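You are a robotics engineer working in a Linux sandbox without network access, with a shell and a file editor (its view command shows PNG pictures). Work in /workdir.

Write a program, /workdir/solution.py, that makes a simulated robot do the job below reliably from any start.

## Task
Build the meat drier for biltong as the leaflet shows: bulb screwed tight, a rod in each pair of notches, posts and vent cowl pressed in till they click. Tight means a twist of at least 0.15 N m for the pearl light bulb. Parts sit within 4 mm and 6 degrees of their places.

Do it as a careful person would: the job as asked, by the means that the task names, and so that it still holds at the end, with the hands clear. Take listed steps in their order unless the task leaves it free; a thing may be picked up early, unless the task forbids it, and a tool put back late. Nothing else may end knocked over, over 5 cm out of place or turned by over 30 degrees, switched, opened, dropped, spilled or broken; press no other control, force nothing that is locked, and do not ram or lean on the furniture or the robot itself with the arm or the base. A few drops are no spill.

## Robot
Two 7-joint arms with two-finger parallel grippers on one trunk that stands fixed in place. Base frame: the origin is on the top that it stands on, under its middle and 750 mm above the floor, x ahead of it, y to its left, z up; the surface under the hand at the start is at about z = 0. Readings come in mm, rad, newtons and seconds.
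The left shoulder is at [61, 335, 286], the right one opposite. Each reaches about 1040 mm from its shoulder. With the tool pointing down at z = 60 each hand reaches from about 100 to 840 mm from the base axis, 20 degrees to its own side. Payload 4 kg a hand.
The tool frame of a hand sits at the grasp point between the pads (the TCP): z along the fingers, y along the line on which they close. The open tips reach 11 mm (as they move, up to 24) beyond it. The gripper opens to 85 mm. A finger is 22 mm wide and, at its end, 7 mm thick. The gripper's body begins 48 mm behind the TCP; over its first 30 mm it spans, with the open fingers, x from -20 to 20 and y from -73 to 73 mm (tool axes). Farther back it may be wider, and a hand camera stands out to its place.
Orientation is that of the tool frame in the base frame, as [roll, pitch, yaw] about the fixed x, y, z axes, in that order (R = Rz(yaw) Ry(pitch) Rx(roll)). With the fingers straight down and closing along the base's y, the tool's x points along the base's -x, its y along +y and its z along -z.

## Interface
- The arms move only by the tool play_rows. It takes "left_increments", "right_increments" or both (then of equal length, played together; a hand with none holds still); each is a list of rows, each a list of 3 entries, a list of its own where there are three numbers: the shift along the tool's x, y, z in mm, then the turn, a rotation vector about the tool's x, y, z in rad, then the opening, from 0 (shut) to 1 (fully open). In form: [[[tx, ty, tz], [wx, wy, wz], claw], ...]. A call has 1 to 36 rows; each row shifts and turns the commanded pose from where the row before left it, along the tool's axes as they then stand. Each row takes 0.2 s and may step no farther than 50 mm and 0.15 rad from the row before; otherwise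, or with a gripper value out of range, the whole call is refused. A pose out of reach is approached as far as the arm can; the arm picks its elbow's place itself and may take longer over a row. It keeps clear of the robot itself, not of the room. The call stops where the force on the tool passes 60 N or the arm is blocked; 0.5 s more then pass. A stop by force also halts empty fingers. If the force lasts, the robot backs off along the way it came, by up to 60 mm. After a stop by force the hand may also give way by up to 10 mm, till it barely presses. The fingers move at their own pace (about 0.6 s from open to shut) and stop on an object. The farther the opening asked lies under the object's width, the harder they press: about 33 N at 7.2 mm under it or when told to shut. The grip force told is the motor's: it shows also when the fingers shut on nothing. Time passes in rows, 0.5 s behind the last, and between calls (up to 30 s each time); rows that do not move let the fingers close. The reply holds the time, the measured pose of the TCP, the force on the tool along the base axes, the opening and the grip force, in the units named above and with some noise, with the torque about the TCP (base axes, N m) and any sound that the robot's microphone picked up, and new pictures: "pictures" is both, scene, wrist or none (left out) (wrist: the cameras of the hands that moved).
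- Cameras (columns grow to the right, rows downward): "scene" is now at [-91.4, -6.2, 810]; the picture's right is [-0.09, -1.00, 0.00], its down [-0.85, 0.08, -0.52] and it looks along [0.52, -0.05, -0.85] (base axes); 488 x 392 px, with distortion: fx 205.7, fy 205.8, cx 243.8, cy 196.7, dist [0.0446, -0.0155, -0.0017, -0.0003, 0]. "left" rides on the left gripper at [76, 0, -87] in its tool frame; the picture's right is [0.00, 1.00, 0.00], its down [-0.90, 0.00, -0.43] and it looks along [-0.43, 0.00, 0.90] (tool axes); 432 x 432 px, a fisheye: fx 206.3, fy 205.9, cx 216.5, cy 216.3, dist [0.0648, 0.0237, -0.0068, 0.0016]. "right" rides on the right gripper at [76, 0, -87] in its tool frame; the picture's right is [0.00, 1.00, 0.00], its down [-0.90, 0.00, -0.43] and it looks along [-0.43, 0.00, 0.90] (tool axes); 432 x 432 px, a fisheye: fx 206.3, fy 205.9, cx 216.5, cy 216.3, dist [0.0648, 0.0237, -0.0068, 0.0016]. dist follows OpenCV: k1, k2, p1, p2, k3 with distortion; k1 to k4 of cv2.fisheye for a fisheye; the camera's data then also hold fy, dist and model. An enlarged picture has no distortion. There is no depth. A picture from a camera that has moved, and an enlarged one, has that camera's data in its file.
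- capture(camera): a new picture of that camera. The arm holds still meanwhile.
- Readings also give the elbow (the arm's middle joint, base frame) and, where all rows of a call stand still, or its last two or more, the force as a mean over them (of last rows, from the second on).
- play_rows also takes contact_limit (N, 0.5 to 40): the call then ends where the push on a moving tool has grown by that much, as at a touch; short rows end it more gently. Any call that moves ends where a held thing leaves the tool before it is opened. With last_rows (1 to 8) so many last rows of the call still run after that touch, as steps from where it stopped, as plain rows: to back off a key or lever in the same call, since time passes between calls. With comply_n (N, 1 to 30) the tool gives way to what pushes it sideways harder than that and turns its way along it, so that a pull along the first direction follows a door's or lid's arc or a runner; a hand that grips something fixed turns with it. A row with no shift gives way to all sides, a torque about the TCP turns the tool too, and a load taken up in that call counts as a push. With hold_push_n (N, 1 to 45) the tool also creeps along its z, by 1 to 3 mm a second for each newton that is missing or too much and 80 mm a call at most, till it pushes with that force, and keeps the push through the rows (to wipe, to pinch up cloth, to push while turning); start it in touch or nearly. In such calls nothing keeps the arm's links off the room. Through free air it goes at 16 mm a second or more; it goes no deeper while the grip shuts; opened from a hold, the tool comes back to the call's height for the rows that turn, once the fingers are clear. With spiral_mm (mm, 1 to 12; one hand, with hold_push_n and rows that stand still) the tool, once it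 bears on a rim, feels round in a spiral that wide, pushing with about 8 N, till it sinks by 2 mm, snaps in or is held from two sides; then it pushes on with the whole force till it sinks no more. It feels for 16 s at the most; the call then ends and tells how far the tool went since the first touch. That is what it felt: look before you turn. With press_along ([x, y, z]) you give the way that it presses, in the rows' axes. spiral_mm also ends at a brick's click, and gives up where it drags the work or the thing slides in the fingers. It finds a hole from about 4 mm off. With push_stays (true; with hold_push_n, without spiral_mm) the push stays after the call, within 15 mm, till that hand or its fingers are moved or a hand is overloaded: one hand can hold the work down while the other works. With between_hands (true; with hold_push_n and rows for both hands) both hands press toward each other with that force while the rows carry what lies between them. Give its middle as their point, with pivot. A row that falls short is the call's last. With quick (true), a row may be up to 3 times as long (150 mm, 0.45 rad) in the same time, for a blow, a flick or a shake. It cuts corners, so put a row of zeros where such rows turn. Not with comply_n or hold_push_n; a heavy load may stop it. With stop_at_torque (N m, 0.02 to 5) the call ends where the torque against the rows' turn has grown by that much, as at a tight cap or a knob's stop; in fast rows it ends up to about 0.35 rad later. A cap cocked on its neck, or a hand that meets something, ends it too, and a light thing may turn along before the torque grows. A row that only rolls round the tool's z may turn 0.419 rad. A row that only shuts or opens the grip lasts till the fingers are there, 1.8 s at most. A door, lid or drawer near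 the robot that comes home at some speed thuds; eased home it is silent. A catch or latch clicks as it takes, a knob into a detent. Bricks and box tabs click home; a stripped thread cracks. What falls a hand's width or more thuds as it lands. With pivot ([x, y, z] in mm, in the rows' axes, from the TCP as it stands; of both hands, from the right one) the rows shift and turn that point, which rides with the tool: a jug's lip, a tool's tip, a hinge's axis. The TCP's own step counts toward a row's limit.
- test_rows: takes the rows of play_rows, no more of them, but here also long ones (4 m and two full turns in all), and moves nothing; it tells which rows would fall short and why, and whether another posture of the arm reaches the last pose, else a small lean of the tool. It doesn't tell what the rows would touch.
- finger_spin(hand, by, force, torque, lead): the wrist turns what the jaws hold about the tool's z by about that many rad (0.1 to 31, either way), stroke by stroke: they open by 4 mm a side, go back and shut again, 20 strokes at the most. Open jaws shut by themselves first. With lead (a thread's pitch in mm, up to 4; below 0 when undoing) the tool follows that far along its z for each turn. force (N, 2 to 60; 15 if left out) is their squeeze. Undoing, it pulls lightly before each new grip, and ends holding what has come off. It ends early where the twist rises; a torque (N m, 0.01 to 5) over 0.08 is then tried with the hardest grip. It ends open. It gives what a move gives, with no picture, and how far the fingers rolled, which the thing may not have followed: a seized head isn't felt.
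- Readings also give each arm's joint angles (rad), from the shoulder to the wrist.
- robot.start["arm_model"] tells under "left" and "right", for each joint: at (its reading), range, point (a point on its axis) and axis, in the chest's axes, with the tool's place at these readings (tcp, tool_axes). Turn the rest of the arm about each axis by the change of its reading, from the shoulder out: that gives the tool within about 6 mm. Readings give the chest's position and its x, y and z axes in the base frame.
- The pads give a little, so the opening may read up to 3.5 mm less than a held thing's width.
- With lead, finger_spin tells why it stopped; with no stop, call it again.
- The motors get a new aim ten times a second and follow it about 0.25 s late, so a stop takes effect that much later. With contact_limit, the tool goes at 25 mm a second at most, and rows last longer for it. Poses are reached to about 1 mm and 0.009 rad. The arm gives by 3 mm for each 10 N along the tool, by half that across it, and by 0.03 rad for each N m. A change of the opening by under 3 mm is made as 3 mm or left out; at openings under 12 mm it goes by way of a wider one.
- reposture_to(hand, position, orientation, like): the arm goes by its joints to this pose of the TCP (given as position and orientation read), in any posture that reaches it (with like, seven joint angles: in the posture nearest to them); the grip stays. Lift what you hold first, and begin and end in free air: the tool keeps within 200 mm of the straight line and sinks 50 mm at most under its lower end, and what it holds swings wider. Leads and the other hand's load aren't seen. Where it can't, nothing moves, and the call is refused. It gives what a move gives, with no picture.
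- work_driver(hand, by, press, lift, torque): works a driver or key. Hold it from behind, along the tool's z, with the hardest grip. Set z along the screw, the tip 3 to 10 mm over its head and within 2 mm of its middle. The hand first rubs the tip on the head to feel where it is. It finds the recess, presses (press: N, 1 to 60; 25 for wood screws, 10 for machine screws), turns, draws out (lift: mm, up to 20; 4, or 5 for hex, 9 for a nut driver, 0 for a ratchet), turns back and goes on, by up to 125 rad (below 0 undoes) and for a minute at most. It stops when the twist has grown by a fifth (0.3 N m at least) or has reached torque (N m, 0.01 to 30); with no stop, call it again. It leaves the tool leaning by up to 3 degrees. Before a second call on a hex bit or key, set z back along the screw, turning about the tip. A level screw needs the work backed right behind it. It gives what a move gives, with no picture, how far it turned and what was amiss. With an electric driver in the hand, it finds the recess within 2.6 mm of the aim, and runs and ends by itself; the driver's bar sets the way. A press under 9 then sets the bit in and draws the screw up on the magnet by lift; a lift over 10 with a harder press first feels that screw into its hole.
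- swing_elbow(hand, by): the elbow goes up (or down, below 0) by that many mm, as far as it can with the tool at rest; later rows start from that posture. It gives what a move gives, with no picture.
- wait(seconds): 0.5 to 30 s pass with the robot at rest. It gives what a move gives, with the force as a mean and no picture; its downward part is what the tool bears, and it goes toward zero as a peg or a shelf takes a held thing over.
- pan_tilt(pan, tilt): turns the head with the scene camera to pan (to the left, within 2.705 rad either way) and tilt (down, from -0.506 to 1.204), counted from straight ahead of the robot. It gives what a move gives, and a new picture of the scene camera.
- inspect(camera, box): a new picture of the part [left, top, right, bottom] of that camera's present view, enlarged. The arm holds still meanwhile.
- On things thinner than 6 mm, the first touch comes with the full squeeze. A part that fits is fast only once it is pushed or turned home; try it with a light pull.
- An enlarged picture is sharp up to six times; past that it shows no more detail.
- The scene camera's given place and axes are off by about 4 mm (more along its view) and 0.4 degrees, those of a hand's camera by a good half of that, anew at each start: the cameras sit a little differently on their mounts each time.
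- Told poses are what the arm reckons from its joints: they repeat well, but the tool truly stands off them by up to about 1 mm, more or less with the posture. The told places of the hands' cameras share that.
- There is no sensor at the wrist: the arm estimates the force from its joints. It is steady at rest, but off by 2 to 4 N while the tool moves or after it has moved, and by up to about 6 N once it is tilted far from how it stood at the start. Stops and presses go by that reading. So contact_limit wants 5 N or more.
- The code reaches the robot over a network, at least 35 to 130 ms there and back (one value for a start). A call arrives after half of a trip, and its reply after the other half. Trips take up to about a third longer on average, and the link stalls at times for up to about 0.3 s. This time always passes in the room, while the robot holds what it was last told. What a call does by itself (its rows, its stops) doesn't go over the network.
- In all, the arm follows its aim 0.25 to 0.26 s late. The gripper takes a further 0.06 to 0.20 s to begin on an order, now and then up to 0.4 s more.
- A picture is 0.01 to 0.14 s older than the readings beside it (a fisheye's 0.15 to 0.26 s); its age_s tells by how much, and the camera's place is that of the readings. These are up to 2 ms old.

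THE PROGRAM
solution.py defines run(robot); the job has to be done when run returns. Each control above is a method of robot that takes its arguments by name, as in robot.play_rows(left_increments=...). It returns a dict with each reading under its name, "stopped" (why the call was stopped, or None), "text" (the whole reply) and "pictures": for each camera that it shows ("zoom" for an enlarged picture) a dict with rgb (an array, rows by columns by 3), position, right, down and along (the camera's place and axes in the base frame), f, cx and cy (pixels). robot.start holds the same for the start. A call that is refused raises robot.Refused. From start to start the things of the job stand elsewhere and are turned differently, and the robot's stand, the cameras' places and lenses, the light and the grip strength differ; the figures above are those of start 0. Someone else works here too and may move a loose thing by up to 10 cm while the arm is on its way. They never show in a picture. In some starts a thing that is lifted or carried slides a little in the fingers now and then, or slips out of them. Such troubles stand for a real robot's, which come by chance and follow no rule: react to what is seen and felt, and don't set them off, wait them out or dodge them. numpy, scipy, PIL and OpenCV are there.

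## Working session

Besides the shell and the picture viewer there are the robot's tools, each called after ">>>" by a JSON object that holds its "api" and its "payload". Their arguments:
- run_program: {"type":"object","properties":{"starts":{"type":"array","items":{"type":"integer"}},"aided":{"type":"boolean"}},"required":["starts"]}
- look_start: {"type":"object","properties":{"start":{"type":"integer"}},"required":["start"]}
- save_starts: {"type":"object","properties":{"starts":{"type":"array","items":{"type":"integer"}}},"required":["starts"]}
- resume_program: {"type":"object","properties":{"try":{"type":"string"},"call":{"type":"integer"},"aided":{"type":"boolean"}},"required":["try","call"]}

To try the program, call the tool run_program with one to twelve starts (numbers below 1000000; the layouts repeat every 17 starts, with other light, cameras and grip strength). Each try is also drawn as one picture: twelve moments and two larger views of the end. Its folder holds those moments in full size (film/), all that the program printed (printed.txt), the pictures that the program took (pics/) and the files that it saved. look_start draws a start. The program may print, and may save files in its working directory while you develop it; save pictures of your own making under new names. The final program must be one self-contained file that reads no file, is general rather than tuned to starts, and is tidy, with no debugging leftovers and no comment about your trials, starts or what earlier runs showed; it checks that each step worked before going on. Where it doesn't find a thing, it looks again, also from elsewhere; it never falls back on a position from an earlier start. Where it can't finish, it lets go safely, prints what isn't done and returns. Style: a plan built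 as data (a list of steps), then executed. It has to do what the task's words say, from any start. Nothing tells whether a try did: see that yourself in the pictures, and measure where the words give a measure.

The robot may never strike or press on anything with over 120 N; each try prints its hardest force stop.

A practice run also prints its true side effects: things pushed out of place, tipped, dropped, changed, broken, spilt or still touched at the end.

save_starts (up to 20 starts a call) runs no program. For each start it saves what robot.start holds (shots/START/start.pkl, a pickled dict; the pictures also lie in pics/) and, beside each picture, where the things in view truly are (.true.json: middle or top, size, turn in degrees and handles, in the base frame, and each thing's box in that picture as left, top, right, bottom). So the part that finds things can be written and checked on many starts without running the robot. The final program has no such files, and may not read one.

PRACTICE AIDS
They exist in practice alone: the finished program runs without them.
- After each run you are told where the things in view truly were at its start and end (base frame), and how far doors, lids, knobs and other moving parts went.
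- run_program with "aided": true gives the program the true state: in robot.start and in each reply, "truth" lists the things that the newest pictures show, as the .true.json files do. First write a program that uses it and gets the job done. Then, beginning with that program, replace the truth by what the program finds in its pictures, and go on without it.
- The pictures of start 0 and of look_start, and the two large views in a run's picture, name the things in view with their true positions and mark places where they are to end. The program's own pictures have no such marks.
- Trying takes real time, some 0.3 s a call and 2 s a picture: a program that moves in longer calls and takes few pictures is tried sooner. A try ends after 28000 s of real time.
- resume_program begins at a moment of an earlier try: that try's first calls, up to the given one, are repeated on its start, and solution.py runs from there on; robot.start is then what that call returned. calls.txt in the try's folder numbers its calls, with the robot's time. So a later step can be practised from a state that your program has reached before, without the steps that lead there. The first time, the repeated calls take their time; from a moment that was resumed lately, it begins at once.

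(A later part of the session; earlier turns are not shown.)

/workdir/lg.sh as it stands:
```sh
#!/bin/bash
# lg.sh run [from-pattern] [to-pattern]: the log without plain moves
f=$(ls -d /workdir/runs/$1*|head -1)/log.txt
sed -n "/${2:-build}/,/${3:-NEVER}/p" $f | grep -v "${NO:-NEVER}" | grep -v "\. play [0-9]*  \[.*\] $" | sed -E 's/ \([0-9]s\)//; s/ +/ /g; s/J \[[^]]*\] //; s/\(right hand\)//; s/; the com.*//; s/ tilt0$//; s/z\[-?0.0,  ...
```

>>> {"api": "run_program", "payload": {"starts": [132,133,134,135,136,137,138,139], "aided": true}}

```text
start 132: the program ran to its end; ended at 1394 s after 879 calls; force stops 0; side effects: none; picture: runs/056_start132/film.png
truly, at the start (base frame, mm): bulb guard middle [613.0, -406.0, 59.0], turned 142.0 degrees; end panel middle [285.0, 19.0, 111.0], turned 135.0 degrees; clear side pane middle [203.0, 101.0, 111.0], turned 135.0 degrees; end panel middle [246.0, 58.0, 111.0], turned 135.0 degrees; clear side pane middle [161.0, 143.0, 111.0], turned 135.0 degrees; hanging rod middle [527.0, -52.0, 28.0], turned 135.0 degrees; hanging rod middle [557.0, -22.0, 28.0], turned 135.0 degrees; hanging rod middle [587.0, 7.0, 28.0], turned 135.0 degrees; drier lid middle [704.0, -259.0, 29.0], turned -28.0 degrees; pearl light bulb middle [527.0, -314.0, 47.0], turned 135.0 degrees; corner post middle [410.0, 156.0, 121.0], turned 135.0 degrees; corner post middle [370.0, 195.0, 121.0], turned 135.0 degrees; corner post middle [331.0, 235.0, 121.0], turned 135.0 degrees; corner post middle [291.0, 274.0, 121.0], turned 135.0 degrees; vent cowl middle [767.0, -463.0, 16.0], turned -57.0 degrees; meat drier leaflet middle [430.0, -464.0, 133.0], turned 127.0 degrees
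truly, at the end (base frame, mm): bulb guard middle [438.0, -141.0, 87.0], turned 144.0 degrees; end panel middle [376.0, -76.0, 139.0], turned 135.0 degrees; clear side pane middle [397.0, -184.0, 139.0], turned -135.0 degrees; end panel middle [504.0, -204.0, 139.0], turned 135.0 degrees; clear side pane middle [481.0, -98.0, 139.0], turned 45.0 degrees; hanging rod middle [462.0, -117.0, 218.0], turned 135.0 degrees; hanging rod middle [440.0, -139.0, 218.0], turned 135.0 degrees; hanging rod middle [417.0, -163.0, 218.0], turned 135.0 degrees; drier lid middle [439.0, -141.0, 248.0], turned -45.0 degrees; pearl light bulb middle [439.0, -141.0, 83.0], turned 136.0 degrees; corner post middle [545.0, -162.0, 131.0], turned 135.0 degrees; corner post middle [460.0, -247.0, 131.0], turned 135.0 degrees; corner post middle [418.0, -35.0, 131.0], turned 135.0 degrees; corner post middle [333.0, -120.0, 131.0], turned 135.0 degrees; vent cowl middle [439.0, -141.0, 270.0], turned -55.0 degrees; drier base middle [439.0, -141.0, 40.0], turned 135.0 degrees
screw in the bulb: the bulb does not show where it was
real 1478s cpu 243s calls 878 pics 452 mem 288

start 133: the program ran to its end; ended at 1190 s after 634 calls; force stops 0; side effects: none; picture: runs/056_start133/film.png
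truly, at the start (base frame, mm): bulb guard middle [617.0, -364.0, 59.0], turned -180.0 degrees; end panel middle [285.0, 19.0, 111.0], turned 135.0 degrees; clear side pane middle [203.0, 101.0, 111.0], turned 135.0 degrees; end panel middle [246.0, 58.0, 111.0], turned 135.0 degrees; clear side pane middle [161.0, 143.0, 111.0], turned 135.0 degrees; hanging rod middle [527.0, -52.0, 28.0], turned 135.0 degrees; hanging rod middle [557.0, -22.0, 28.0], turned 135.0 degrees; hanging rod middle [587.0, 7.0, 28.0], turned 135.0 degrees; drier lid middle [787.0, -261.0, 29.0], turned -139.0 degrees; pearl light bulb middle [568.0, -251.0, 31.0], turned 37.0 degrees; corner post middle [410.0, 156.0, 121.0], turned 135.0 degrees; corner post middle [370.0, 195.0, 121.0], turned 135.0 degrees; corner post middle [331.0, 235.0, 121.0], turned 135.0 degrees; corner post middle [291.0, 274.0, 121.0], turned 135.0 degrees; vent cowl middle [714.0, -476.0, 28.0], turned 114.0 degrees; meat drier leaflet middle [425.0, -458.0, 133.0], turned 138.0 degrees
truly, at the end (base frame, mm): bulb guard middle [440.0, -141.0, 87.0], turned -180.0 degrees; end panel middle [335.0, -17.0, 112.0], turned 136.0 degrees; clear side pane middle [203.0, 101.0, 111.0], turned 135.0 degrees; end panel middle [246.0, 58.0, 111.0], turned 135.0 degrees; clear side pane middle [161.0, 143.0, 111.0], turned 135.0 degrees; hanging rod middle [527.0, -52.0, 28.0], turned 135.0 degrees; hanging rod middle [557.0, -22.0, 28.0], turned 135.0 degrees; hanging rod middle [587.0, 7.0, 28.0], turned 135.0 degrees; drier lid middle [787.0, -261.0, 29.0], turned -139.0 degrees; pearl light bulb middle [439.0, -141.0, 83.0], turned -122.0 degrees; corner post middle [545.0, -163.0, 131.0], turned 135.0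 degrees; corner post middle [460.0, -247.0, 131.0], turned 135.0 degrees; corner post middle [419.0, -35.0, 131.0], turned 135.0 degrees; corner post middle [333.0, -119.0, 131.0], turned 135.0 degrees; vent cowl middle [714.0, -476.0, 28.0], turned 114.0 degrees; meat drier leaflet middle [425.0, -458.0, 133.0], turned 138.0 degrees
screw in the bulb: the fingers met something on their way to the bulb
slide in end panel 1: the end panel does not go in
slide in end panel 1: the hand has no room at the end panel
slide in end panel 1: the fingers did not close on the end panel
slide in end panel 1: the fingers did not close on the end panel
slide in end panel 1: the fingers did not close on the end panel
slide in end panel 1: the fingers did not close on the end panel
slide in end panel 1: the fingers did not close on the end panel
slide in end panel 1: the fingers did not close on the end panel
slide in end panel 1: the fingers did not close on the end panel
Stopped, because the end panel could not be built in. Not done: slide in end panel 1; slide in end panel 2; slide in clear pane 1; slide in clear pane 2; lay rod 1 in its notches; lay rod 2 in its notches; lay rod 3 in its notches; set the lid on the posts; press in the vent cowl
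real 1470s cpu 448s calls 632 pics 288 mem 288

start 134: the program ran to its end; ended at 1440 s after 896 calls; force stops 0; side effects: none; picture: runs/056_start134/film.png
truly, at the start (base frame, mm): bulb guard middle [587.0, -359.0, 59.0], turned 55.0 degrees; end panel middle [285.0, 19.0, 111.0], turned 135.0 degrees; clear side pane middle [203.0, 101.0, 111.0], turned 135.0 degrees; end panel middle [246.0, 58.0, 111.0], turned 135.0 degrees; clear side pane middle [161.0, 143.0, 111.0], turned 135.0 degrees; hanging rod middle [527.0, -52.0, 28.0], turned 135.0 degrees; hanging rod middle [557.0, -22.0, 28.0], turned 135.0 degrees; hanging rod middle [587.0, 7.0, 28.0], turned 135.0 degrees; drier lid middle [757.0, -226.0, 29.0], turned -36.0 degrees; pearl light bulb middle [654.0, -438.0, 31.0], turned -154.0 degrees; corner post middle [410.0, 156.0, 121.0], turned 135.0 degrees; corner post middle [370.0, 195.0, 121.0], turned 135.0 degrees; corner post middle [331.0, 235.0, 121.0], turned 135.0 degrees; corner post middle [291.0, 274.0, 121.0], turned 135.0 degrees; vent cowl middle [752.0, -473.0, 22.0], turned 139.0 degrees; drier board middle [484.0, -95.0, 18.0], turned 135.0 degrees
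truly, at the end (base frame, mm): bulb guard middle [439.0, -141.0, 87.0], turned 54.0 degrees; end panel middle [376.0, -75.0, 139.0], turned 134.0 degrees; clear side pane middle [396.0, -183.0, 139.0], turned -136.0 degrees; end panel middle [502.0, -205.0, 139.0], turned 134.0 degrees; clear side pane middle [482.0, -100.0, 139.0], turned -136.0 degrees; hanging rod middle [462.0, -118.0, 218.0], turned 134.0 degrees; hanging rod middle [440.0, -140.0, 218.0], turned 134.0 degrees; hanging rod middle [417.0, -162.0, 218.0], turned 134.0 degrees; drier lid middle [438.0, -140.0, 248.0], turned -46.0 degrees; pearl light bulb middle [438.0, -141.0, 83.0], turned -100.0 degrees; corner post middle [544.0, -164.0, 131.0], turned 134.0 degrees; corner post middle [458.0, -247.0, 131.0], turned 134.0 degrees; corner post middle [418.0, -35.0, 131.0], turned 134.0 degrees; corner post middle [333.0, -118.0, 131.0], turned 134.0 degrees; vent cowl middle [438.0, -140.0, 270.0], turned 76.0 degrees; drier base middle [438.0, -141.0, 40.0], turned 134.0 degrees
real 1471s cpu 248s calls 896 pics 460 mem 288

start 135: the program ran to its end; ended at 1111 s after 601 calls; force stops 0; side effects: ww drier post4 on the floor; picture: runs/056_start135/film.png
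truly, at the start (base frame, mm): bulb guard middle [634.0, -362.0, 59.0], turned 68.0 degrees; end panel middle [285.0, 19.0, 111.0], turned 135.0 degrees; clear side pane middle [203.0, 101.0, 111.0], turned 135.0 degrees; end panel middle [246.0, 58.0, 111.0], turned 135.0 degrees; clear side pane middle [161.0, 143.0, 111.0], turned 135.0 degrees; hanging rod middle [527.0, -52.0, 28.0], turned 135.0 degrees; hanging rod middle [557.0, -22.0, 28.0], turned 135.0 degrees; hanging rod middle [587.0, 7.0, 28.0], turned 135.0 degrees; drier lid middle [732.0, -272.0, 29.0], turned 135.0 degrees; pearl light bulb middle [529.0, -257.0, 31.0], turned 97.0 degrees; corner post middle [410.0, 156.0, 121.0], turned 135.0 degrees; corner post middle [370.0, 195.0, 121.0], turned 135.0 degrees; corner post middle [331.0, 235.0, 121.0], turned 135.0 degrees; corner post middle [291.0, 274.0, 121.0], turned 135.0 degrees; vent cowl middle [694.0, -467.0, 28.0], turned 151.0 degrees; meat drier leaflet middle [467.0, -480.0, 133.0], turned 136.0 degrees
truly, at the end (base frame, mm): bulb guard middle [439.0, -141.0, 87.0], turned 66.0 degrees; end panel middle [285.0, 19.0, 111.0], turned 135.0 degrees; clear side pane middle [203.0, 101.0, 111.0], turned 135.0 degrees; end panel middle [246.0, 58.0, 111.0], turned 135.0 degrees; clear side pane middle [161.0, 143.0, 111.0], turned 135.0 degrees; hanging rod middle [527.0, -52.0, 28.0], turned 135.0 degrees; hanging rod middle [557.0, -22.0, 28.0], turned 135.0 degrees; hanging rod middle [587.0, 7.0, 28.0], turned 135.0 degrees; drier lid middle [732.0, -272.0, 29.0], turned 135.0 degrees; pearl light bulb middle [439.0, -142.0, 83.0], turned -106.0 degrees; corner post middle [545.0, -162.0, 131.0], turned 135.0 degrees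; corner post middle [461.0, -248.0, 131.0], turned 135.0 degrees; corner post middle [418.0, -36.0, 131.0], turned 135.0 degrees; corner post middle [658.0, 57.0, -740.0], turned 71.0 degrees; vent cowl middle [694.0, -467.0, 28.0], turned 151.0 degrees; khaki shorts middle [-81.0, 165.0, 34.0], its own corners (two of the hem, then the upper outer ends) [[-56.0, 125.0, 1.0], [29.0, 223.0, 1.0], [-45.0, 296.0, 6.0], [-168.0, 209.0, 2.0]], the middle of its top edge [-42.0, 233.0, 1.0], 18% lying open
screw in the bulb: something is in the way
set the guard over the bulb: the guard does not show where it was
press in post 3: the post has slid in the fingers
press in post 3: the post has slid in the fingers
press in post 4: the post has slid in the fingers
Stopped, because the post is nowhere to be seen. Not done: press in post 4; slide in end panel 1; slide in end panel 2; slide in clear pane 1; slide in clear pane 2; lay rod 1 in its notches; lay rod 2 in its notches; lay rod 3 in its notches; set the lid on the posts; press in the vent cowl
real 1349s cpu 361s calls 601 pics 293 mem 287

start 136: the program ran to its end; ended at 1372 s after 884 calls; force stops 0; side effects: none; picture: runs/056_start136/film.png
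truly, at the start (base frame, mm): bulb guard middle [598.0, -371.0, 59.0], turned 135.0 degrees; end panel middle [285.0, 19.0, 111.0], turned 135.0 degrees; clear side pane middle [203.0, 101.0, 111.0], turned 135.0 degrees; end panel middle [246.0, 58.0, 111.0], turned 135.0 degrees; clear side pane middle [161.0, 143.0, 111.0], turned 135.0 degrees; hanging rod middle [527.0, -52.0, 28.0], turned 135.0 degrees; hanging rod middle [557.0, -23.0, 28.0], turned 135.0 degrees; hanging rod middle [587.0, 7.0, 28.0], turned 135.0 degrees; drier lid middle [775.0, -280.0, 29.0], turned 153.0 degrees; pearl light bulb middle [527.0, -315.0, 47.0], turned 135.0 degrees; corner post middle [410.0, 156.0, 121.0], turned 135.0 degrees; corner post middle [371.0, 195.0, 121.0], turned 135.0 degrees; corner post middle [331.0, 235.0, 121.0], turned 135.0 degrees; corner post middle [291.0, 274.0, 121.0], turned 135.0 degrees; vent cowl middle [699.0, -482.0, 28.0], turned 77.0 degrees; drier base middle [438.0, -141.0, 40.0], turned 135.0 degrees
truly, at the end (base frame, mm): bulb guard middle [439.0, -141.0, 87.0], turned 130.0 degrees; end panel middle [376.0, -76.0, 139.0], turned 135.0 degrees; clear side pane middle [397.0, -183.0, 139.0], turned -135.0 degrees; end panel middle [503.0, -205.0, 139.0], turned 134.0 degrees; clear side pane middle [482.0, -100.0, 139.0], turned -135.0 degrees; hanging rod middle [462.0, -118.0, 218.0], turned 135.0 degrees; hanging rod middle [440.0, -140.0, 218.0], turned 135.0 degrees; hanging rod middle [417.0, -162.0, 218.0], turned 135.0 degrees; drier lid middle [439.0, -140.0, 248.0], turned 135.0 degrees; pearl light bulb middle [439.0, -141.0, 83.0], turned 144.0 degrees; corner post middle [545.0, -163.0, 131.0], turned 134.0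 degrees; corner post middle [459.0, -247.0, 131.0], turned 135.0 degrees; corner post middle [418.0, -35.0, 131.0], turned 135.0 degrees; corner post middle [333.0, -119.0, 131.0], turned 134.0 degrees; vent cowl middle [699.0, -482.0, 28.0], turned 77.0 degrees
set the lid on the posts: the lid does not show where it was
Stopped, because the lid is nowhere to be seen. Not done: set the lid on the posts; press in the vent cowl
real 1413s cpu 241s calls 884 pics 458 mem 287

start 137: the program ran to its end; ended at 1382 s after 847 calls; force stops 0; side effects: none; picture: runs/056_start137/film.png
truly, at the start (base frame, mm): bulb guard middle [598.0, -371.0, 59.0], turned 135.0 degrees; end panel middle [285.0, 19.0, 111.0], turned 135.0 degrees; clear side pane middle [203.0, 101.0, 111.0], turned 135.0 degrees; end panel middle [246.0, 58.0, 111.0], turned 135.0 degrees; clear side pane middle [161.0, 143.0, 111.0], turned 135.0 degrees; hanging rod middle [527.0, -52.0, 28.0], turned 135.0 degrees; hanging rod middle [557.0, -22.0, 28.0], turned 135.0 degrees; hanging rod middle [587.0, 7.0, 28.0], turned 135.0 degrees; drier lid middle [752.0, -273.0, 29.0], turned -47.0 degrees; pearl light bulb middle [582.0, -287.0, 31.0], turned 22.0 degrees; corner post middle [410.0, 156.0, 121.0], turned 135.0 degrees; corner post middle [370.0, 195.0, 121.0], turned 135.0 degrees; corner post middle [331.0, 235.0, 121.0], turned 135.0 degrees; corner post middle [291.0, 274.0, 121.0], turned 135.0 degrees; vent cowl middle [668.0, -442.0, 28.0], turned 135.0 degrees; meat drier leaflet middle [430.0, -483.0, 133.0], turned 130.0 degrees
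truly, at the end (base frame, mm): bulb guard middle [437.0, -142.0, 87.0], turned 128.0 degrees; end panel middle [377.0, -74.0, 139.0], turned 133.0 degrees; clear side pane middle [395.0, -182.0, 139.0], turned -137.0 degrees; end panel middle [499.0, -206.0, 139.0], turned 133.0 degrees; clear side pane middle [482.0, -101.0, 139.0], turned -137.0 degrees; hanging rod middle [461.0, -118.0, 218.0], turned 133.0 degrees; hanging rod middle [439.0, -141.0, 218.0], turned 133.0 degrees; hanging rod middle [416.0, -162.0, 218.0], turned 133.0 degrees; drier lid middle [438.0, -142.0, 248.0], turned -47.0 degrees; pearl light bulb middle [438.0, -141.0, 83.0], turned -58.0 degrees; corner post middle [543.0, -167.0, 131.0], turned 132.0 degrees; corner post middle [455.0, -248.0, 131.0], turned 132.0 degrees; corner post middle [421.0, -35.0, 131.0], turned 133.0 degrees; corner post middle [333.0, -116.0, 131.0], turned 133.0 degrees; vent cowl middle [438.0, -142.0, 270.0], turned 136.0 degrees; meat drier leaflet middle [430.0, -483.0, 133.0], turned 130.0 degrees
press in post 3: the post has slid in the fingers
real 1408s cpu 230s calls 846 pics 425 mem 288

start 138: the program ran to its end; ended at 1378 s after 837 calls; force stops 0; side effects: none; picture: runs/056_start138/film.png
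truly, at the start (base frame, mm): bulb guard middle [598.0, -371.0, 59.0], turned 135.0 degrees; end panel middle [285.0, 19.0, 111.0], turned 135.0 degrees; clear side pane middle [203.0, 101.0, 111.0], turned 135.0 degrees; end panel middle [246.0, 58.0, 111.0], turned 135.0 degrees; clear side pane middle [161.0, 143.0, 111.0], turned 135.0 degrees; hanging rod middle [527.0, -52.0, 28.0], turned 135.0 degrees; hanging rod middle [557.0, -22.0, 28.0], turned 135.0 degrees; hanging rod middle [587.0, 7.0, 28.0], turned 135.0 degrees; drier lid middle [741.0, -201.0, 29.0], turned 122.0 degrees; pearl light bulb middle [541.0, -279.0, 32.0], turned -64.0 degrees; corner post middle [410.0, 156.0, 121.0], turned 135.0 degrees; corner post middle [370.0, 195.0, 121.0], turned 135.0 degrees; corner post middle [331.0, 235.0, 121.0], turned 135.0 degrees; corner post middle [291.0, 274.0, 121.0], turned 135.0 degrees; vent cowl middle [687.0, -403.0, 28.0], turned -109.0 degrees; meat drier leaflet middle [457.0, -479.0, 133.0], turned 132.0 degrees
truly, at the end (base frame, mm): bulb guard middle [439.0, -141.0, 87.0], turned 130.0 degrees; end panel middle [376.0, -77.0, 139.0], turned 135.0 degrees; clear side pane middle [396.0, -183.0, 139.0], turned -135.0 degrees; end panel middle [502.0, -204.0, 139.0], turned 135.0 degrees; clear side pane middle [481.0, -99.0, 139.0], turned -135.0 degrees; hanging rod middle [463.0, -118.0, 218.0], turned 135.0 degrees; hanging rod middle [440.0, -140.0, 218.0], turned 135.0 degrees; hanging rod middle [417.0, -162.0, 218.0], turned 135.0 degrees; drier lid middle [438.0, -141.0, 248.0], turned 135.0 degrees; pearl light bulb middle [438.0, -142.0, 83.0], turned -44.0 degrees; corner post middle [545.0, -163.0, 131.0], turned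 135.0 degrees; corner post middle [459.0, -248.0, 131.0], turned 135.0 degrees; corner post middle [418.0, -36.0, 131.0], turned 135.0 degrees; corner post middle [332.0, -120.0, 131.0], turned 135.0 degrees; vent cowl middle [438.0, -141.0, 270.0], turned -103.0 degrees; meat drier leaflet middle [457.0, -479.0, 133.0], turned 132.0 degrees
real 1393s cpu 216s calls 836 pics 426 mem 288

start 139: the program ran to its end; ended at 1328 s after 815 calls; force stops 0; side effects: none; picture: runs/056_start139/film.png
truly, at the start (base frame, mm): bulb guard middle [659.0, -379.0, 59.0], turned -135.0 degrees; end panel middle [285.0, 19.0, 111.0], turned 135.0 degrees; clear side pane middle [203.0, 101.0, 111.0], turned 135.0 degrees; end panel middle [246.0, 58.0, 111.0], turned 135.0 degrees; clear side pane middle [161.0, 143.0, 111.0], turned 135.0 degrees; hanging rod middle [527.0, -52.0, 28.0], turned 135.0 degrees; hanging rod middle [557.0, -22.0, 28.0], turned 135.0 degrees; hanging rod middle [587.0, 7.0, 28.0], turned 135.0 degrees; drier lid middle [780.0, -245.0, 29.0], turned -57.0 degrees; pearl light bulb middle [305.0, -260.0, 19.0], turned -146.0 degrees; corner post middle [410.0, 156.0, 121.0], turned 135.0 degrees; corner post middle [370.0, 195.0, 121.0], turned 135.0 degrees; corner post middle [331.0, 235.0, 121.0], turned 135.0 degrees; corner post middle [291.0, 274.0, 121.0], turned 135.0 degrees; vent cowl middle [698.0, -464.0, 28.0], turned 55.0 degrees; meat drier leaflet middle [471.0, -463.0, 133.0], turned 135.0 degrees
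truly, at the end (base frame, mm): bulb guard middle [437.0, -140.0, 87.0], turned -134.0 degrees; end panel middle [374.0, -76.0, 139.0], turned 136.0 degrees; clear side pane middle [395.0, -182.0, 139.0], turned 45.0 degrees; end panel middle [502.0, -202.0, 139.0], turned 135.0 degrees; clear side pane middle [479.0, -97.0, 139.0], turned 45.0 degrees; hanging rod middle [460.0, -117.0, 218.0], turned 135.0 degrees; hanging rod middle [439.0, -139.0, 218.0], turned 135.0 degrees; hanging rod middle [416.0, -161.0, 218.0], turned 135.0 degrees; drier lid middle [437.0, -140.0, 248.0], turned -45.0 degrees; pearl light bulb middle [437.0, -140.0, 83.0], turned -104.0 degrees; corner post middle [544.0, -161.0, 131.0], turned 135.0 degrees; corner post middle [459.0, -246.0, 131.0], turned 135.0 degrees; corner post middle [416.0, -34.0, 131.0], turned 135.0 degrees; corner post middle [331.0, -119.0, 131.0], turned 135.0 degrees; vent cowl middle [437.0, -140.0, 270.0], turned 55.0 degrees; drier base middle [437.0, -140.0, 40.0], turned 135.0 degrees
real 1402s cpu 226s calls 815 pics 416 mem 287
```

```bash
cd /workdir; python3 rep.py 056 450; NO="fit #\|pane_depth" ./lg.sh 056_start133 "= 6 " "> nudge" | cut -c1-150 | head -90
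```

```text
056_start132 done 15 0:"the bulb does not show where it was",E[4,-2,0],slid,repick | 5:slid | 14:aside,repick
056_start133 done 6 0:touch,"the fingers met something on their way to the bulb",slid,E[-4,2,-5],E[-4,2,-5],E[-4,1,-5],E[-4,2,-5],slid,E[0,4,-2],E[1,3,-1],E[1,3,0],E[3,2,1],E[3,2,1],E[3,2,2],repick | 1:E[1,3,-1] | 2:E[1,3,2] | 5:E[0,-3,0],E[-5,-3,0],E[-5,-2,-1],E[-4,-2,0],slid,E[0,-2,-10] | 6:again,again,again,again,"the end panel does not go in",nudge,"the hand has no room at the end panel",seek,reach,reach,repick,"the fingers did not close on the end panel",repick
056_start134 done 15 14:seek,aside,repick
056_start135 done 5 0:slid,E[6,2,2],reach,again,slid,E[-10,-5,-1],reach,again,slid,E[-5,-3,-2],again,slid,E[-11,-5,0],reach,"something is in the way",slid,reach,reach,reach,touch,reach,reach,reach,reach,reach,reach,reach,reach,reach,seek,MOVED leaflet,slid,repick | 1:MOVED guard,"the guard does not show where it was",seek,repick | 4:slid,"the post has slid in the fingers",repick,slid,"the post has slid in the fingers",repick | 5:slid,"the post has slid in the finger
056_start136 done 13 0:E[-2,3,1],E[0,3,1],slid,E[-2,3,2],slid,again | 8:E[0,0,5],E[0,0,4],E[-1,0,4],E[-1,0,4],E[-1,0,6],E[-1,0,5],E[1,0,5],E[0,-1,6],E[0,-1,11] | 9:slid,E[-1,-2,5] | 13:MOVED lid,"the lid does not show where it was",seek,repick,seek,Stopped, because the lid is nowhere to be seen. Not done: se
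056_start137 done 15 4:slid,"the post has slid in the fingers",repick | 8:slid | 9:slid,slid,E[0,0,-9] | 12:slid
056_start138 done 15 
056_start139 done 15 9:E[0,1,4]
353 > build ==================== 6 slide in end panel 1 real 745s
357 < choose [1.2, 0.0, 0.0, 0.0]
357 > pick 
361 . play 2 {'cl': 20} [215.6 59.6 246.6] w18.4 F [0, 0, 0] 
363 . play 12 {'cl': 10} [216.7 61.1 176.6] w18.4 F [-1, -1, 1] 
364 > bring 
365 . play 4 {'cl': 10} [217.7 61.3 204.9] w2.8 F [0, 1, -2] 
367 < look_at_grip check_grip grip [ -0.1 -1. 167.1] [0.1 0.2 0.1] ERR[ 0.1 1.4 -2.1] tilt2
368 . play 19 {'cl': 10} [123.5 62. 214.1] w2.8 F [0, -1, 0] 
370 < look_at_grip check_grip grip [ -0.5 -1.1 166.6] [ 0.2 0.1 -0.1] ERR[ 0.6 2.2 -1.5] tilt1
374 < look_at_grip check_grip grip [ 1.9 2. 168.1] [0.1 0.2 0.1] ERR[-1.6 -0.4 -3.6] tilt5
375 > insert 
379 < look_at_grip check_grip grip [ 0. -0.8 165.6] [ 0.1 0.1 -0. ] ERR[ 0.3 1.1 -0.9] tilt1
380 . play 2 {'cl': 20} [ 87. 64.3 412.5] w2.8 F [1, 0, -1] 
382 . play 9 {'cl': 7} [ 86.8 65.3 404.4] w2.8 F [0, -2, 2] stopped in row 5 : TOUCH
387 < look_at_grip check_grip grip [ -0.1 -0.7 165.2] [0. 0.2 0.1] ERR[ 0.5 1.4 -0.2] tilt1
388 . play 2 {'cl': 20} [ 86.7 63.9 412.5] w2.8 F [-1, -1, -1] 
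389 < line_up again
390 . play 9 {'cl': 7} [ 85.7 64.9 404.8] w2.8 F [-1, -1, 3] stopped in row 5 : TOUCH
395 < look_at_grip check_grip grip [ -0.2 -0.9 164.8] [0.1 0.2 0.1] ERR[ 0. 1.6 -0.4]
396 . play 2 {'cl': 20} [ 86.3 63.5 412.4] w2.8 F [-1, 0, -2] 
399 < line_up again
400 . play 9 {'cl': 7} [ 87. 64.3 404.9] w2.8 F [-3, 1, 2] stopped in row 5 : TOUCH
405 < look_at_grip check_grip grip [ -0.2 -0.9 164.8] [0.1 0.2 0.2] ERR[ 0.3 1.8 -0.3]
406 . play 2 {'cl': 20} [ 86.5 64.1 412.5] w2.8 F [-1, -1, -1] 
406 < line_up again
407 . play 9 {'cl': 7} [ 86.8 64.3 404.9] w2.8 F [0, -2, 3] stopped in row 5 : TOUCH
412 < look_at_grip check_grip grip [ -0.4 -0.8 165.1] [0.1 0.2 0.3] ERR[ 0.3 1.7 -0.3]
413 . play 2 {'cl': 20} [ 86.3 63.6 412.5] w2.8 F [-2, -2, -1] 
413 < line_up again
414 . play 9 {'cl': 7} [ 86.6 64. 405.2] w2.8 F [0, -1, 3] stopped in row 5 : TOUCH
slide in end panel 1: the end panel does not go in
415 > recover 
417 < look_at_grip check_grip grip [ -0.6 -1.1 165. ] [0.1 0.1 0.2] ERR[0.5 1.9 0.3]
418 . play 36 {'cl': 10} [158.2 58.8 198.8] w2.8 F [0, 0, 0] 
419 . play 2 {'cl': 10} [159.4 58.7 205.7] w2.8 F [-1, 0, 0] 
421 < look_at_grip check_grip grip [ -0.9 -1.5 165.9] [0.2 0.1 0.3] ERR[ 0.7 2.3 -1.2]
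422 . play 8 {'cl': 10} [204.3 58.8 206.2] w2.8 F [-1, 0, -2] 
424 < look_at_grip check_grip grip [ -0.5 -1.6 166.2] [0.2 0.2 0.3] ERR[ 0.7 2.5 -0.9] tilt1
425 . play 3 {'cl': 10} [215.7 58.5 205.4] w2.8 F [1, -2, 0] 
427 < look_at_grip check_grip grip [ -0.2 -1.5 166.6] [0.2 0.3 0.2] ERR[ 0.6 2.1 -2.1] tilt1
428 . play 2 {'cl': 10} [216.7 59.5 207.9] w2.8 F [0, -1, 0] 
430 < look_at_grip check_grip grip [ -0.4 -1.6 166.2] [0.2 0.3 0.3] ERR[ 0.2 2. -1.3] tilt1
431 . play 2 {'cl': 20} [215.7 59.5 208. ] w2.8 F [1, 0, -1] 
433 . play 12 {'cl': 7} [216.7 59.3 201.4] w2.8 F [-1, 0, 2] stopped in row 4 : TOUCH
433 > release 
439 < choose [inf, 0.0, 0.0, 0.0]
439 > nudge 
```

```bash
cd /workdir; grep -h "calibrate\|sight_in" runs/056*/log.txt runs/053*/log.txt | cut -c12-140; sed -n '1,/> build/p' runs/056_start133/log.txt | grep -v "\. play" | cut -c1-140 | tail -48
```

```text
  < calibrate [0.54, -0.09, -0.54, -0.05, -0.13, 0.01] [-0.4 65.3 40. ] z[-0.0, 0.0, 1.0] h0.0 (0s)
  < calibrate [0.48, -0.73, -1.12, -0.16, -0.13, 0.02] [-0.4 65.3 40. ] z[0.0, 0.0, 1.0] h0.0 (0s)
  < sight_in [2.38, 3.02, -1.18, 0.11, -0.17, -0.36] (0s)
  < calibrate [-0.06, -0.28, -1.51, 0.1, -0.08, -0.12] [ 1.9 69.3 40. ] z[-0.0, -0.0, 1.0] h-0.1 (0s)
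  < calibrate [0.26, 0.34, -1.56, 0.46, -0.35, -0.15] [-0.4 67.7 40. ] z[-0.0, -0.0, 1.0] h-0.2 (0s)
  < sight_in [-1.03, -1.67, -7.37, 0.12, 0.43, 0.07] (0s)
  < calibrate [-0.23, 1.58, -0.13, -0.29, -0.1, 0.17] [ 0.4 65.1 40. ] z[0.0, 0.0, 1.0] h-0.0 (0s)
  < calibrate [-0.12, 1.26, -0.4, -0.34, -0.1, 0.18] [ 0.4 65.3 40. ] z[-0.0, -0.0, 1.0] h-0.0 (0s)
  < sight_in [-0.06, 2.81, -3.42, 0.44, 0.31, 0.36] (0s)
  < calibrate [-1.42, 1.49, -0.7, -0.08, 0.05, 0.11] [-0.3 65.8 40. ] z[-0.0, 0.0, 1.0] h0.0 (0s)
  < calibrate [-1.99, 1.66, -0.77, -0.06, 0.12, 0.14] [-0.4 65.8 40. ] z[-0.0, -0.0, 1.0] h-0.0 (0s)
  < sight_in [1.62, -2.06, 2.15, -0.12, -0.02, 0.48] (0s)
  < calibrate [1.63, 1.98, -3.02, 0.02, 0.07, -0.01] [-1.4 64.2 40. ] z[0.0, 0.0, 1.0] h-0.1 (0s)
  < calibrate [1.23, 1.82, -3.33, -0.03, 0.09, 0.04] [-1.3 64.2 40. ] z[0.0, 0.0, 1.0] h-0.1 (0s)
  < sight_in [-2.39, -4.1, 2.4, 0.59, -0.16, -0.12] (0s)
  < calibrate [0.8, 2.12, -4.83, -0.1, -0.2, 0.11] [-0.5 65.8 40. ] z[-0.0, -0.0, 1.0] h0.0 (0s)
  < calibrate [0.44, 1.95, -5.02, -0.14, -0.18, 0.15] [-0.3 65.7 40. ] z[-0.0, -0.0, 1.0] h0.0 (0s)
  < sight_in [-1.73, 2.54, -0.17, -0.12, -0.13, -0.03] (0s)
  < calibrate [-0.5, -0.56, -0.04, 0.23, 0.05, -0.16] [-0.  66.4 40. ] z[-0.0, -0.0, 1.0] h-0.0 (0s)
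  < calibrate [-0.17, -1.22, -0.54, 0.13, -0.01, -0.18] [-0.1 66.3 40. ] z[-0.0, -0.0, 1.0] h-0.0 (0s)
  < sight_in [-3.36, -2.24, 3.68, -0.11, 0.13, 0.06] (0s)
  < calibrate [2.03, 2.47, -6.65, -0.21, -0.29, 0.25] [-0.4 65.3 40. ] z[-0.0, 0.0, 1.0] h0.1 (0s)
  < calibrate [1.86, 2.22, -6.91, -0.26, -0.28, 0.27] [-0.4 65.3 40. ] z[-0.0, 0.0, 1.0] h0.1 (0s)
  < sight_in [0.07, -1.39, 5.71, -0.04, -0.01, -0.04] (0s)
  < calibrate [-1.85, 0.17, -2.53, 0.05, 0.18, -0.11] [-0.2 64.9 40. ] z[0.0, 0.0, 1.0] h-180.0 (0s)
  < calibrate [-2.06, -0.34, -3.16, -0.04, 0.2, -0.1] [-0.3 64.9 40. ] z[0.0, 0.0, 1.0] h-180.0 (0s)
  < sight_in [-2.9, -0.2, 4.58, 0.04, 0.49, -0.03] (0s)
  < calibrate [1.7, 2.83, -1.3, 0.06, -0.12, 0.01] [-0.4 65.8 40. ] z[0.0, 0.0, 1.0] h0.0 (0s)
  < calibrate [1.69, 3.1, -1.07, 0.1, -0.13, 0.01] [-0.3 65.7 40. ] z[0.0, 0.0, 1.0] h0.0 (0s)
  < sight_in [-0.24, 0.93, -9.66, -0.07, -0.29, 0.1] (0s)
  < calibrate [-0.48, 1.63, -0.88, -0.21, -0.04, 0.04] [ 0.7 65.9 40. ] z[-0.0, 0.0, 1.0] h0.0 (0s)
  < calibrate [-0.45, 1.29, -1.22, -0.26, -0.06, 0.04] [ 0.7 65.8 40. ] z[-0.0, -0.0, 1.0] h0.0 (0s)
  < sight_in [-4.74, 4.15, 3.22, 0.31, -0.28, 0.11] (0s)
  < calibrate [-2.18, -2.38, -0.1, 0.14, 0.13, -0.24] [-0.3 65.8 40. ] z[0.0, -0.0, 1.0] h0.0 (0s)
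  < calibrate [-1.97, -3.27, -0.73, 0.01, 0.1, -0.25] [-0.3 65.8 40. ] z[0.0, -0.0, 1.0] h0.0 (0s)
  < sight_in [2.34, 1.69, 4.14, 0.36, -0.16, -0.1] (0s)
  < calibrate [-0.81, 0.56, -6.79, -0.07, 0.1, 0.08] [-0.6 64.9 40. ] z[-0.0, 0.0, 1.0] h0.0 (0s)
  < calibrate [-1.03, 1.02, -6.57, -0.01, 0.12, 0.1] [-0.5 64.9 40. ] z[-0.0, 0.0, 1.0] h-0.0 (0s)
  < sight_in [-1.92, -1.15, 6.83, -0.28, -0.03, 0.24] (0s)
  < calibrate [0.42, -1.09, -4.28, 0.24, 0.07, 0.04] [ 0.  64.8 40. ] z[-0.0, 0.0, 1.0] h0.0 (0s)
  < calibrate [0.24, -1.24, -4.56, 0.21, 0.08, 0.05] [ 0.  64.9 40. ] z[-0.0, 0.0, 1.0] h0.0 (0s)
  < sight_in [1.69, -2.45, -10.63, 0.0, -0.06, -0.23] (0s)
  < calibrate [-1.73, -0.23, 0.98, 0.0, 0.06, -0.25] [ 0.1 66.5 40. ] z[-0.0, -0.0, 1.0] h0.1 (0s)
  < calibrate [-2.09, -0.24, 0.73, -0.0, 0.09, -0.24] [-0.  66.4 40. ] z[-0.0, -0.0, 1.0] h0.1 (0s)
  < sight_in [3.39, -2.86, -3.45, 0.05, 0.27, 0.0] (0s)
  < calibrate [1.12, 2.09, 0.87, 0.02, -0.05, 0.02] [-0.4 65.3 40. ] z[0.0, 0.0, 1.0] h-0.1 (0s)
  < calibrate [1.28, 2.6, 1.24, 0.11, -0.05, 0.01] [-0.5 65.4 40. ] z[0.0, 0.0, 1.0] h-0.1 (0s)
  < sight_in [-3.75, 1.04, -7.2, 0.41, -0.25, -0.01] (0s)
  35   57.3   < fit #13 GUARD_SHAPE q0.79 [-281.8  100.5   11.4] z[-0.0, -0.0, 1.0] h-134.8 ERR[ 1.9  3.6 -0.6] tilt0 (0s)
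  35   57.3   < fit #14 GUARD_SHAPE q0.27 [-164.9   52.7   13.3] z[-0.03, -0.06, 1.0] h-135.5 ERR[117.6 -46.9   1.2] tilt0 (0s)
  35   57.3   < fit #15 GUARD_SHAPE q0.31 [-386.4  224.    -1.1] z[0.04, 0.08, 1.0] h-137.5 ERR[-100.8  131.3  -13.3] tilt0 (0s)
  35   57.3   < fit #16 GUARD_SHAPE q0.15 [253.8  38.4   9.9] z[0.04, -0.02, 1.0] h-137.6 ERR[539.4 -59.1  -2.1] tilt0 (0s)
  35   57.3   < fit #17 GUARD_SHAPE q0.15 [-145.4   94.3   13.2] z[0.02, -0.0, 1.0] h-136.2 ERR[139.5  -2.5   1.1] tilt0 (0s)
  35   57.3  < detect guard 1 [-281.8  100.5   11.4] z[-0.0, -0.0, 1.0] h-134.8 ERR[ 1.9  3.6 -0.6] tilt0 (3s)
  35   57.3   < fit #18 COWL q0.81 [-429.2  111.3   12.4] z[-0.01, 0.0, 1.0] h-131.5 ERR[2.3 4.  0.4] tilt0 (0s)
  35   57.3   < fit #19 COWL q0.01 [-304.6  122.3   12. ] z[-0.04, -0.02, 1.0] h-134.4 ERR[126.5  14.6  -0. ] tilt0 (0s)
  35   57.3   < fit #20 COWL q0.71 [-438.   113.4   -7.9] z[-0.16, -0.05, 0.99] h-132.8 ERR[ -9.    5.2 -20.1] tilt0 (0s)
  35   57.3   < fit #21 COWL q0.15 [-315.9  -78.8   44.1] z[-0.16, -0.04, 0.99] h-137.6 ERR[ 113.1 -186.8   31.8] tilt0 (0s)
  35   57.3   < fit #22 COWL q0.16 [-62.  234.3  -0. ] z[0.04, 0.11, 0.99] h-135.6 ERR[370.3 128.7 -12.2] tilt0 (0s)
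  35   57.3  < detect cowl 1 [-429.2  111.3   12.4] z[-0.01, 0.0, 1.0] h-131.5 ERR[2.3 4.  0.4] tilt0 (3s)
  35   57.3   < fit #23 BULB q0.69 [-179.8   58.1   34.9] z[-0.93, 0.16, 0.33] h-162.6 ERR[ 1.1  4.6 -0.2] tilt77 (0s)
  35   57.3   < fit #24 BULB q0.34 [ 3.2 63.4 82.1] z[0.71, -0.7, 0.07] h3.6 ERR[163.6  20.6  50.2] tilt77 (0s)
  35   57.3   < fit #25 BULB q0.21 [-180.9  126.8   27.4] z[0.92, 0.37, 0.14] h32.1 ERR[-23.1  70.6  -5.4] tilt77 (0s)
  35   57.3   < fit #26 BULB q0.75 [-178.7   57.    45.1] z[0.15, -0.01, 0.99] h-134.7 ERR[-11.2   5.6   1.8] tilt77 (0s)
  35   57.3   < fit #27 BULB q0.00 [-287.6  112.1   59.5] z[0.0, 0.0, 1.0] h-135.0 ERR[-118.3   60.6   16. ] tilt77 (0s)
  35   57.3   < fit #28 BULB q0.36 [  4.1  61.  110.6] z[0.09, -0.16, 0.98] h-134.8 ERR[172.2  11.5  67.3] tilt77 (0s)
  35   57.3  < detect bulb 1 [-179.8   58.1   34.9] z[-0.93, 0.16, 0.33] h-190.0 ERR[ 1.1  4.6 -0.2] tilt77 (6s)
  35   57.3   < fit #29 RING q0.72 [-183.1  129.9   11.4] z[0.0, -0.0, 1.0] h-134.1  (0s)
  35   57.3   < fit #30 RING q0.47 [-321.1  -84.5   42.6] z[-0.0, 0.0, 1.0] h-135.3  (0s)
  35   57.3   < fit #31 RING q0.39 [-441.1  112.8   14.1] z[-0.0, 0.0, 1.0] h-137.0  (0s)
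  35   57.3  < detect ring 1 [-183.1  129.9   11.4] z[0.0, -0.0, 1.0] h-134.1  (2s)
  35   57.3  < fit #32 POST q0.58 [ 231.6 -121.1   12. ] z[-0.0, -0.0, 1.0] h0.4 ERR[1.  3.2 0. ] tilt0 (0s)
  35   57.3  < fit #33 POST q0.72 [ 287.2 -121.7   12. ] z[0.0, 0.0, 1.0] h0.2 ERR[ 1.1  2.3 -0. ] tilt0 (0s)
  35   57.3  < fit #34 POST q0.55 [ 343.4 -124.    12. ] z[-0.0, 0.01, 1.0] h-0.1 ERR[ 1.4  1.9 -0. ] tilt0 (0s)
  35   57.3  < fit #35 POST q0.58 [ 399.5 -120.7   12. ] z[-0.0, -0.0, 1.0] h0.2 ERR[ 1.5  2.7 -0. ] tilt0 (0s)
  35   57.3  < fit #36 END_PANEL q0.53 [226.9  64.3  12. ] z[-0.03, -0.01, 1.0] h-270.0 ERR[2.2 3.  0. ] tilt2 (0s)
  35   57.3  < fit #37 END_PANEL q0.59 [282.1  63.7  12. ] z[-0.03, -0.0, 1.0] h-270.1 ERR[ 2.2  2.8 -0. ] tilt2 (0s)
  35   57.3  < fit #38 PANE q0.49 [342.1  63.7  12. ] z[-0.03, -0.0, 1.0] h-270.2 ERR[1.4 2.9 0. ] tilt2 (0s)
  35   57.3  < fit #39 PANE q0.54 [402.   62.8  12.1] z[0.02, -0.04, 1.0] h-269.8 ERR[ 7.4 -1.4 -0. ] tilt2 (0s)
  35   57.3  < fit #40 ROD q0.59 [  1.9 -56.7  28. ] z[1.0, 0.0, 0.02] h-3.3 ERR[ 1.4  3.6 -0. ] tilt15 (0s)
  35   57.3  < fit #41 ROD q0.55 [  1.7 -98.7  28. ] z[1.0, 0.0, 0.01] h9.9 ERR[ 1.3  4.  -0. ] tilt15 (0s)
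  35   57.3  < fit #42 ROD q0.58 [   1.5 -140.6   28. ] z[1.0, 0.0, 0.01] h20.0 ERR[ 1.8  3.8 -0. ] tilt15 (0s)
  35   57.3  < fit #43 POST q0.01 [-227.5  129.9   12. ] z[-0.01, -0.01, 1.0] h-180.3 ERR[-458.8  253.5    0. ] tilt0 (0s)
  35   57.3  < fit #44 POST q0.05 [-282.8  126.7   12. ] z[0.0, 0.0, 1.0] h-180.4 ERR[-512.6  251.8    0. ] tilt0 (0s)
  35   57.3  < fit #45 POST q0.10 [-342.   128.3   12. ] z[0.02, -0.0, 1.0] h-181.0 ERR[-569.8  252.6   -0. ] tilt0 (0s)
  35   57.3  < fit #46 POST q0.15 [-395.2  128.8   12. ] z[-0.02, -0.02, 1.0] h-180.5 ERR[-627.4  251.4    0. ] tilt0 (0s)
  35   57.3  < fit #47 END_PANEL q-0.00 [-221.   -55.3   12. ] z[0.0, -0.01, 1.0] h-90.2 ERR[-442.3 -116.8    0. ] tilt2 (0s)
  35   57.3  < fit #48 END_PANEL q0.02 [-275.3  -56.4   12. ] z[-0.01, -0.0, 1.0] h-89.7 ERR[-498.3 -117.2    0. ] tilt2 (0s)
  35   57.3  < fit #49 PANE q0.22 [-336.6  -59.7   12.1] z[-0.03, 0.02, 1.0] h-91.0 ERR[-677.7 -118.3   -0. ] tilt2 (0s)
  35   57.3  < fit #50 PANE q0.06 [-394.6  -56.5   12. ] z[-0.02, -0.0, 1.0] h-90.2 ERR[-734.2 -117.4   -0. ] tilt2 (0s)
  35   57.3  < fit #51 ROD q0.00 [ 3.3 64.6 28. ] z[-1.0, 0.0, 0.0] h-180.1 ERR[  2.9 124.9  -0. ] tilt15 (0s)
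  35   57.3  < fit #52 ROD q0.00 [  3.4 106.6  28. ] z[-1.0, 0.0, 0.0] h-180.1 ERR[  3.  166.9  -0. ] tilt15 (0s)
  35   57.3  < fit #53 ROD q0.00 [  3.4 148.6  28. ] z[-1.0, 0.0, 0.0] h-180.1 ERR[  3.  208.9  -0. ] tilt15 (0s)
  39   96.8  < calibrate [0.26, 0.34, -1.56, 0.46, -0.35, -0.15] [-0.4 67.7 40. ] z[-0.0, -0.0, 1.0] h-0.2 (0s)
  44  101.3  < sight_in [-1.03, -1.67, -7.37, 0.12, 0.43, 0.07] (0s)
  44  101.3  > build ==================== 0 screw in the bulb real 273s
```

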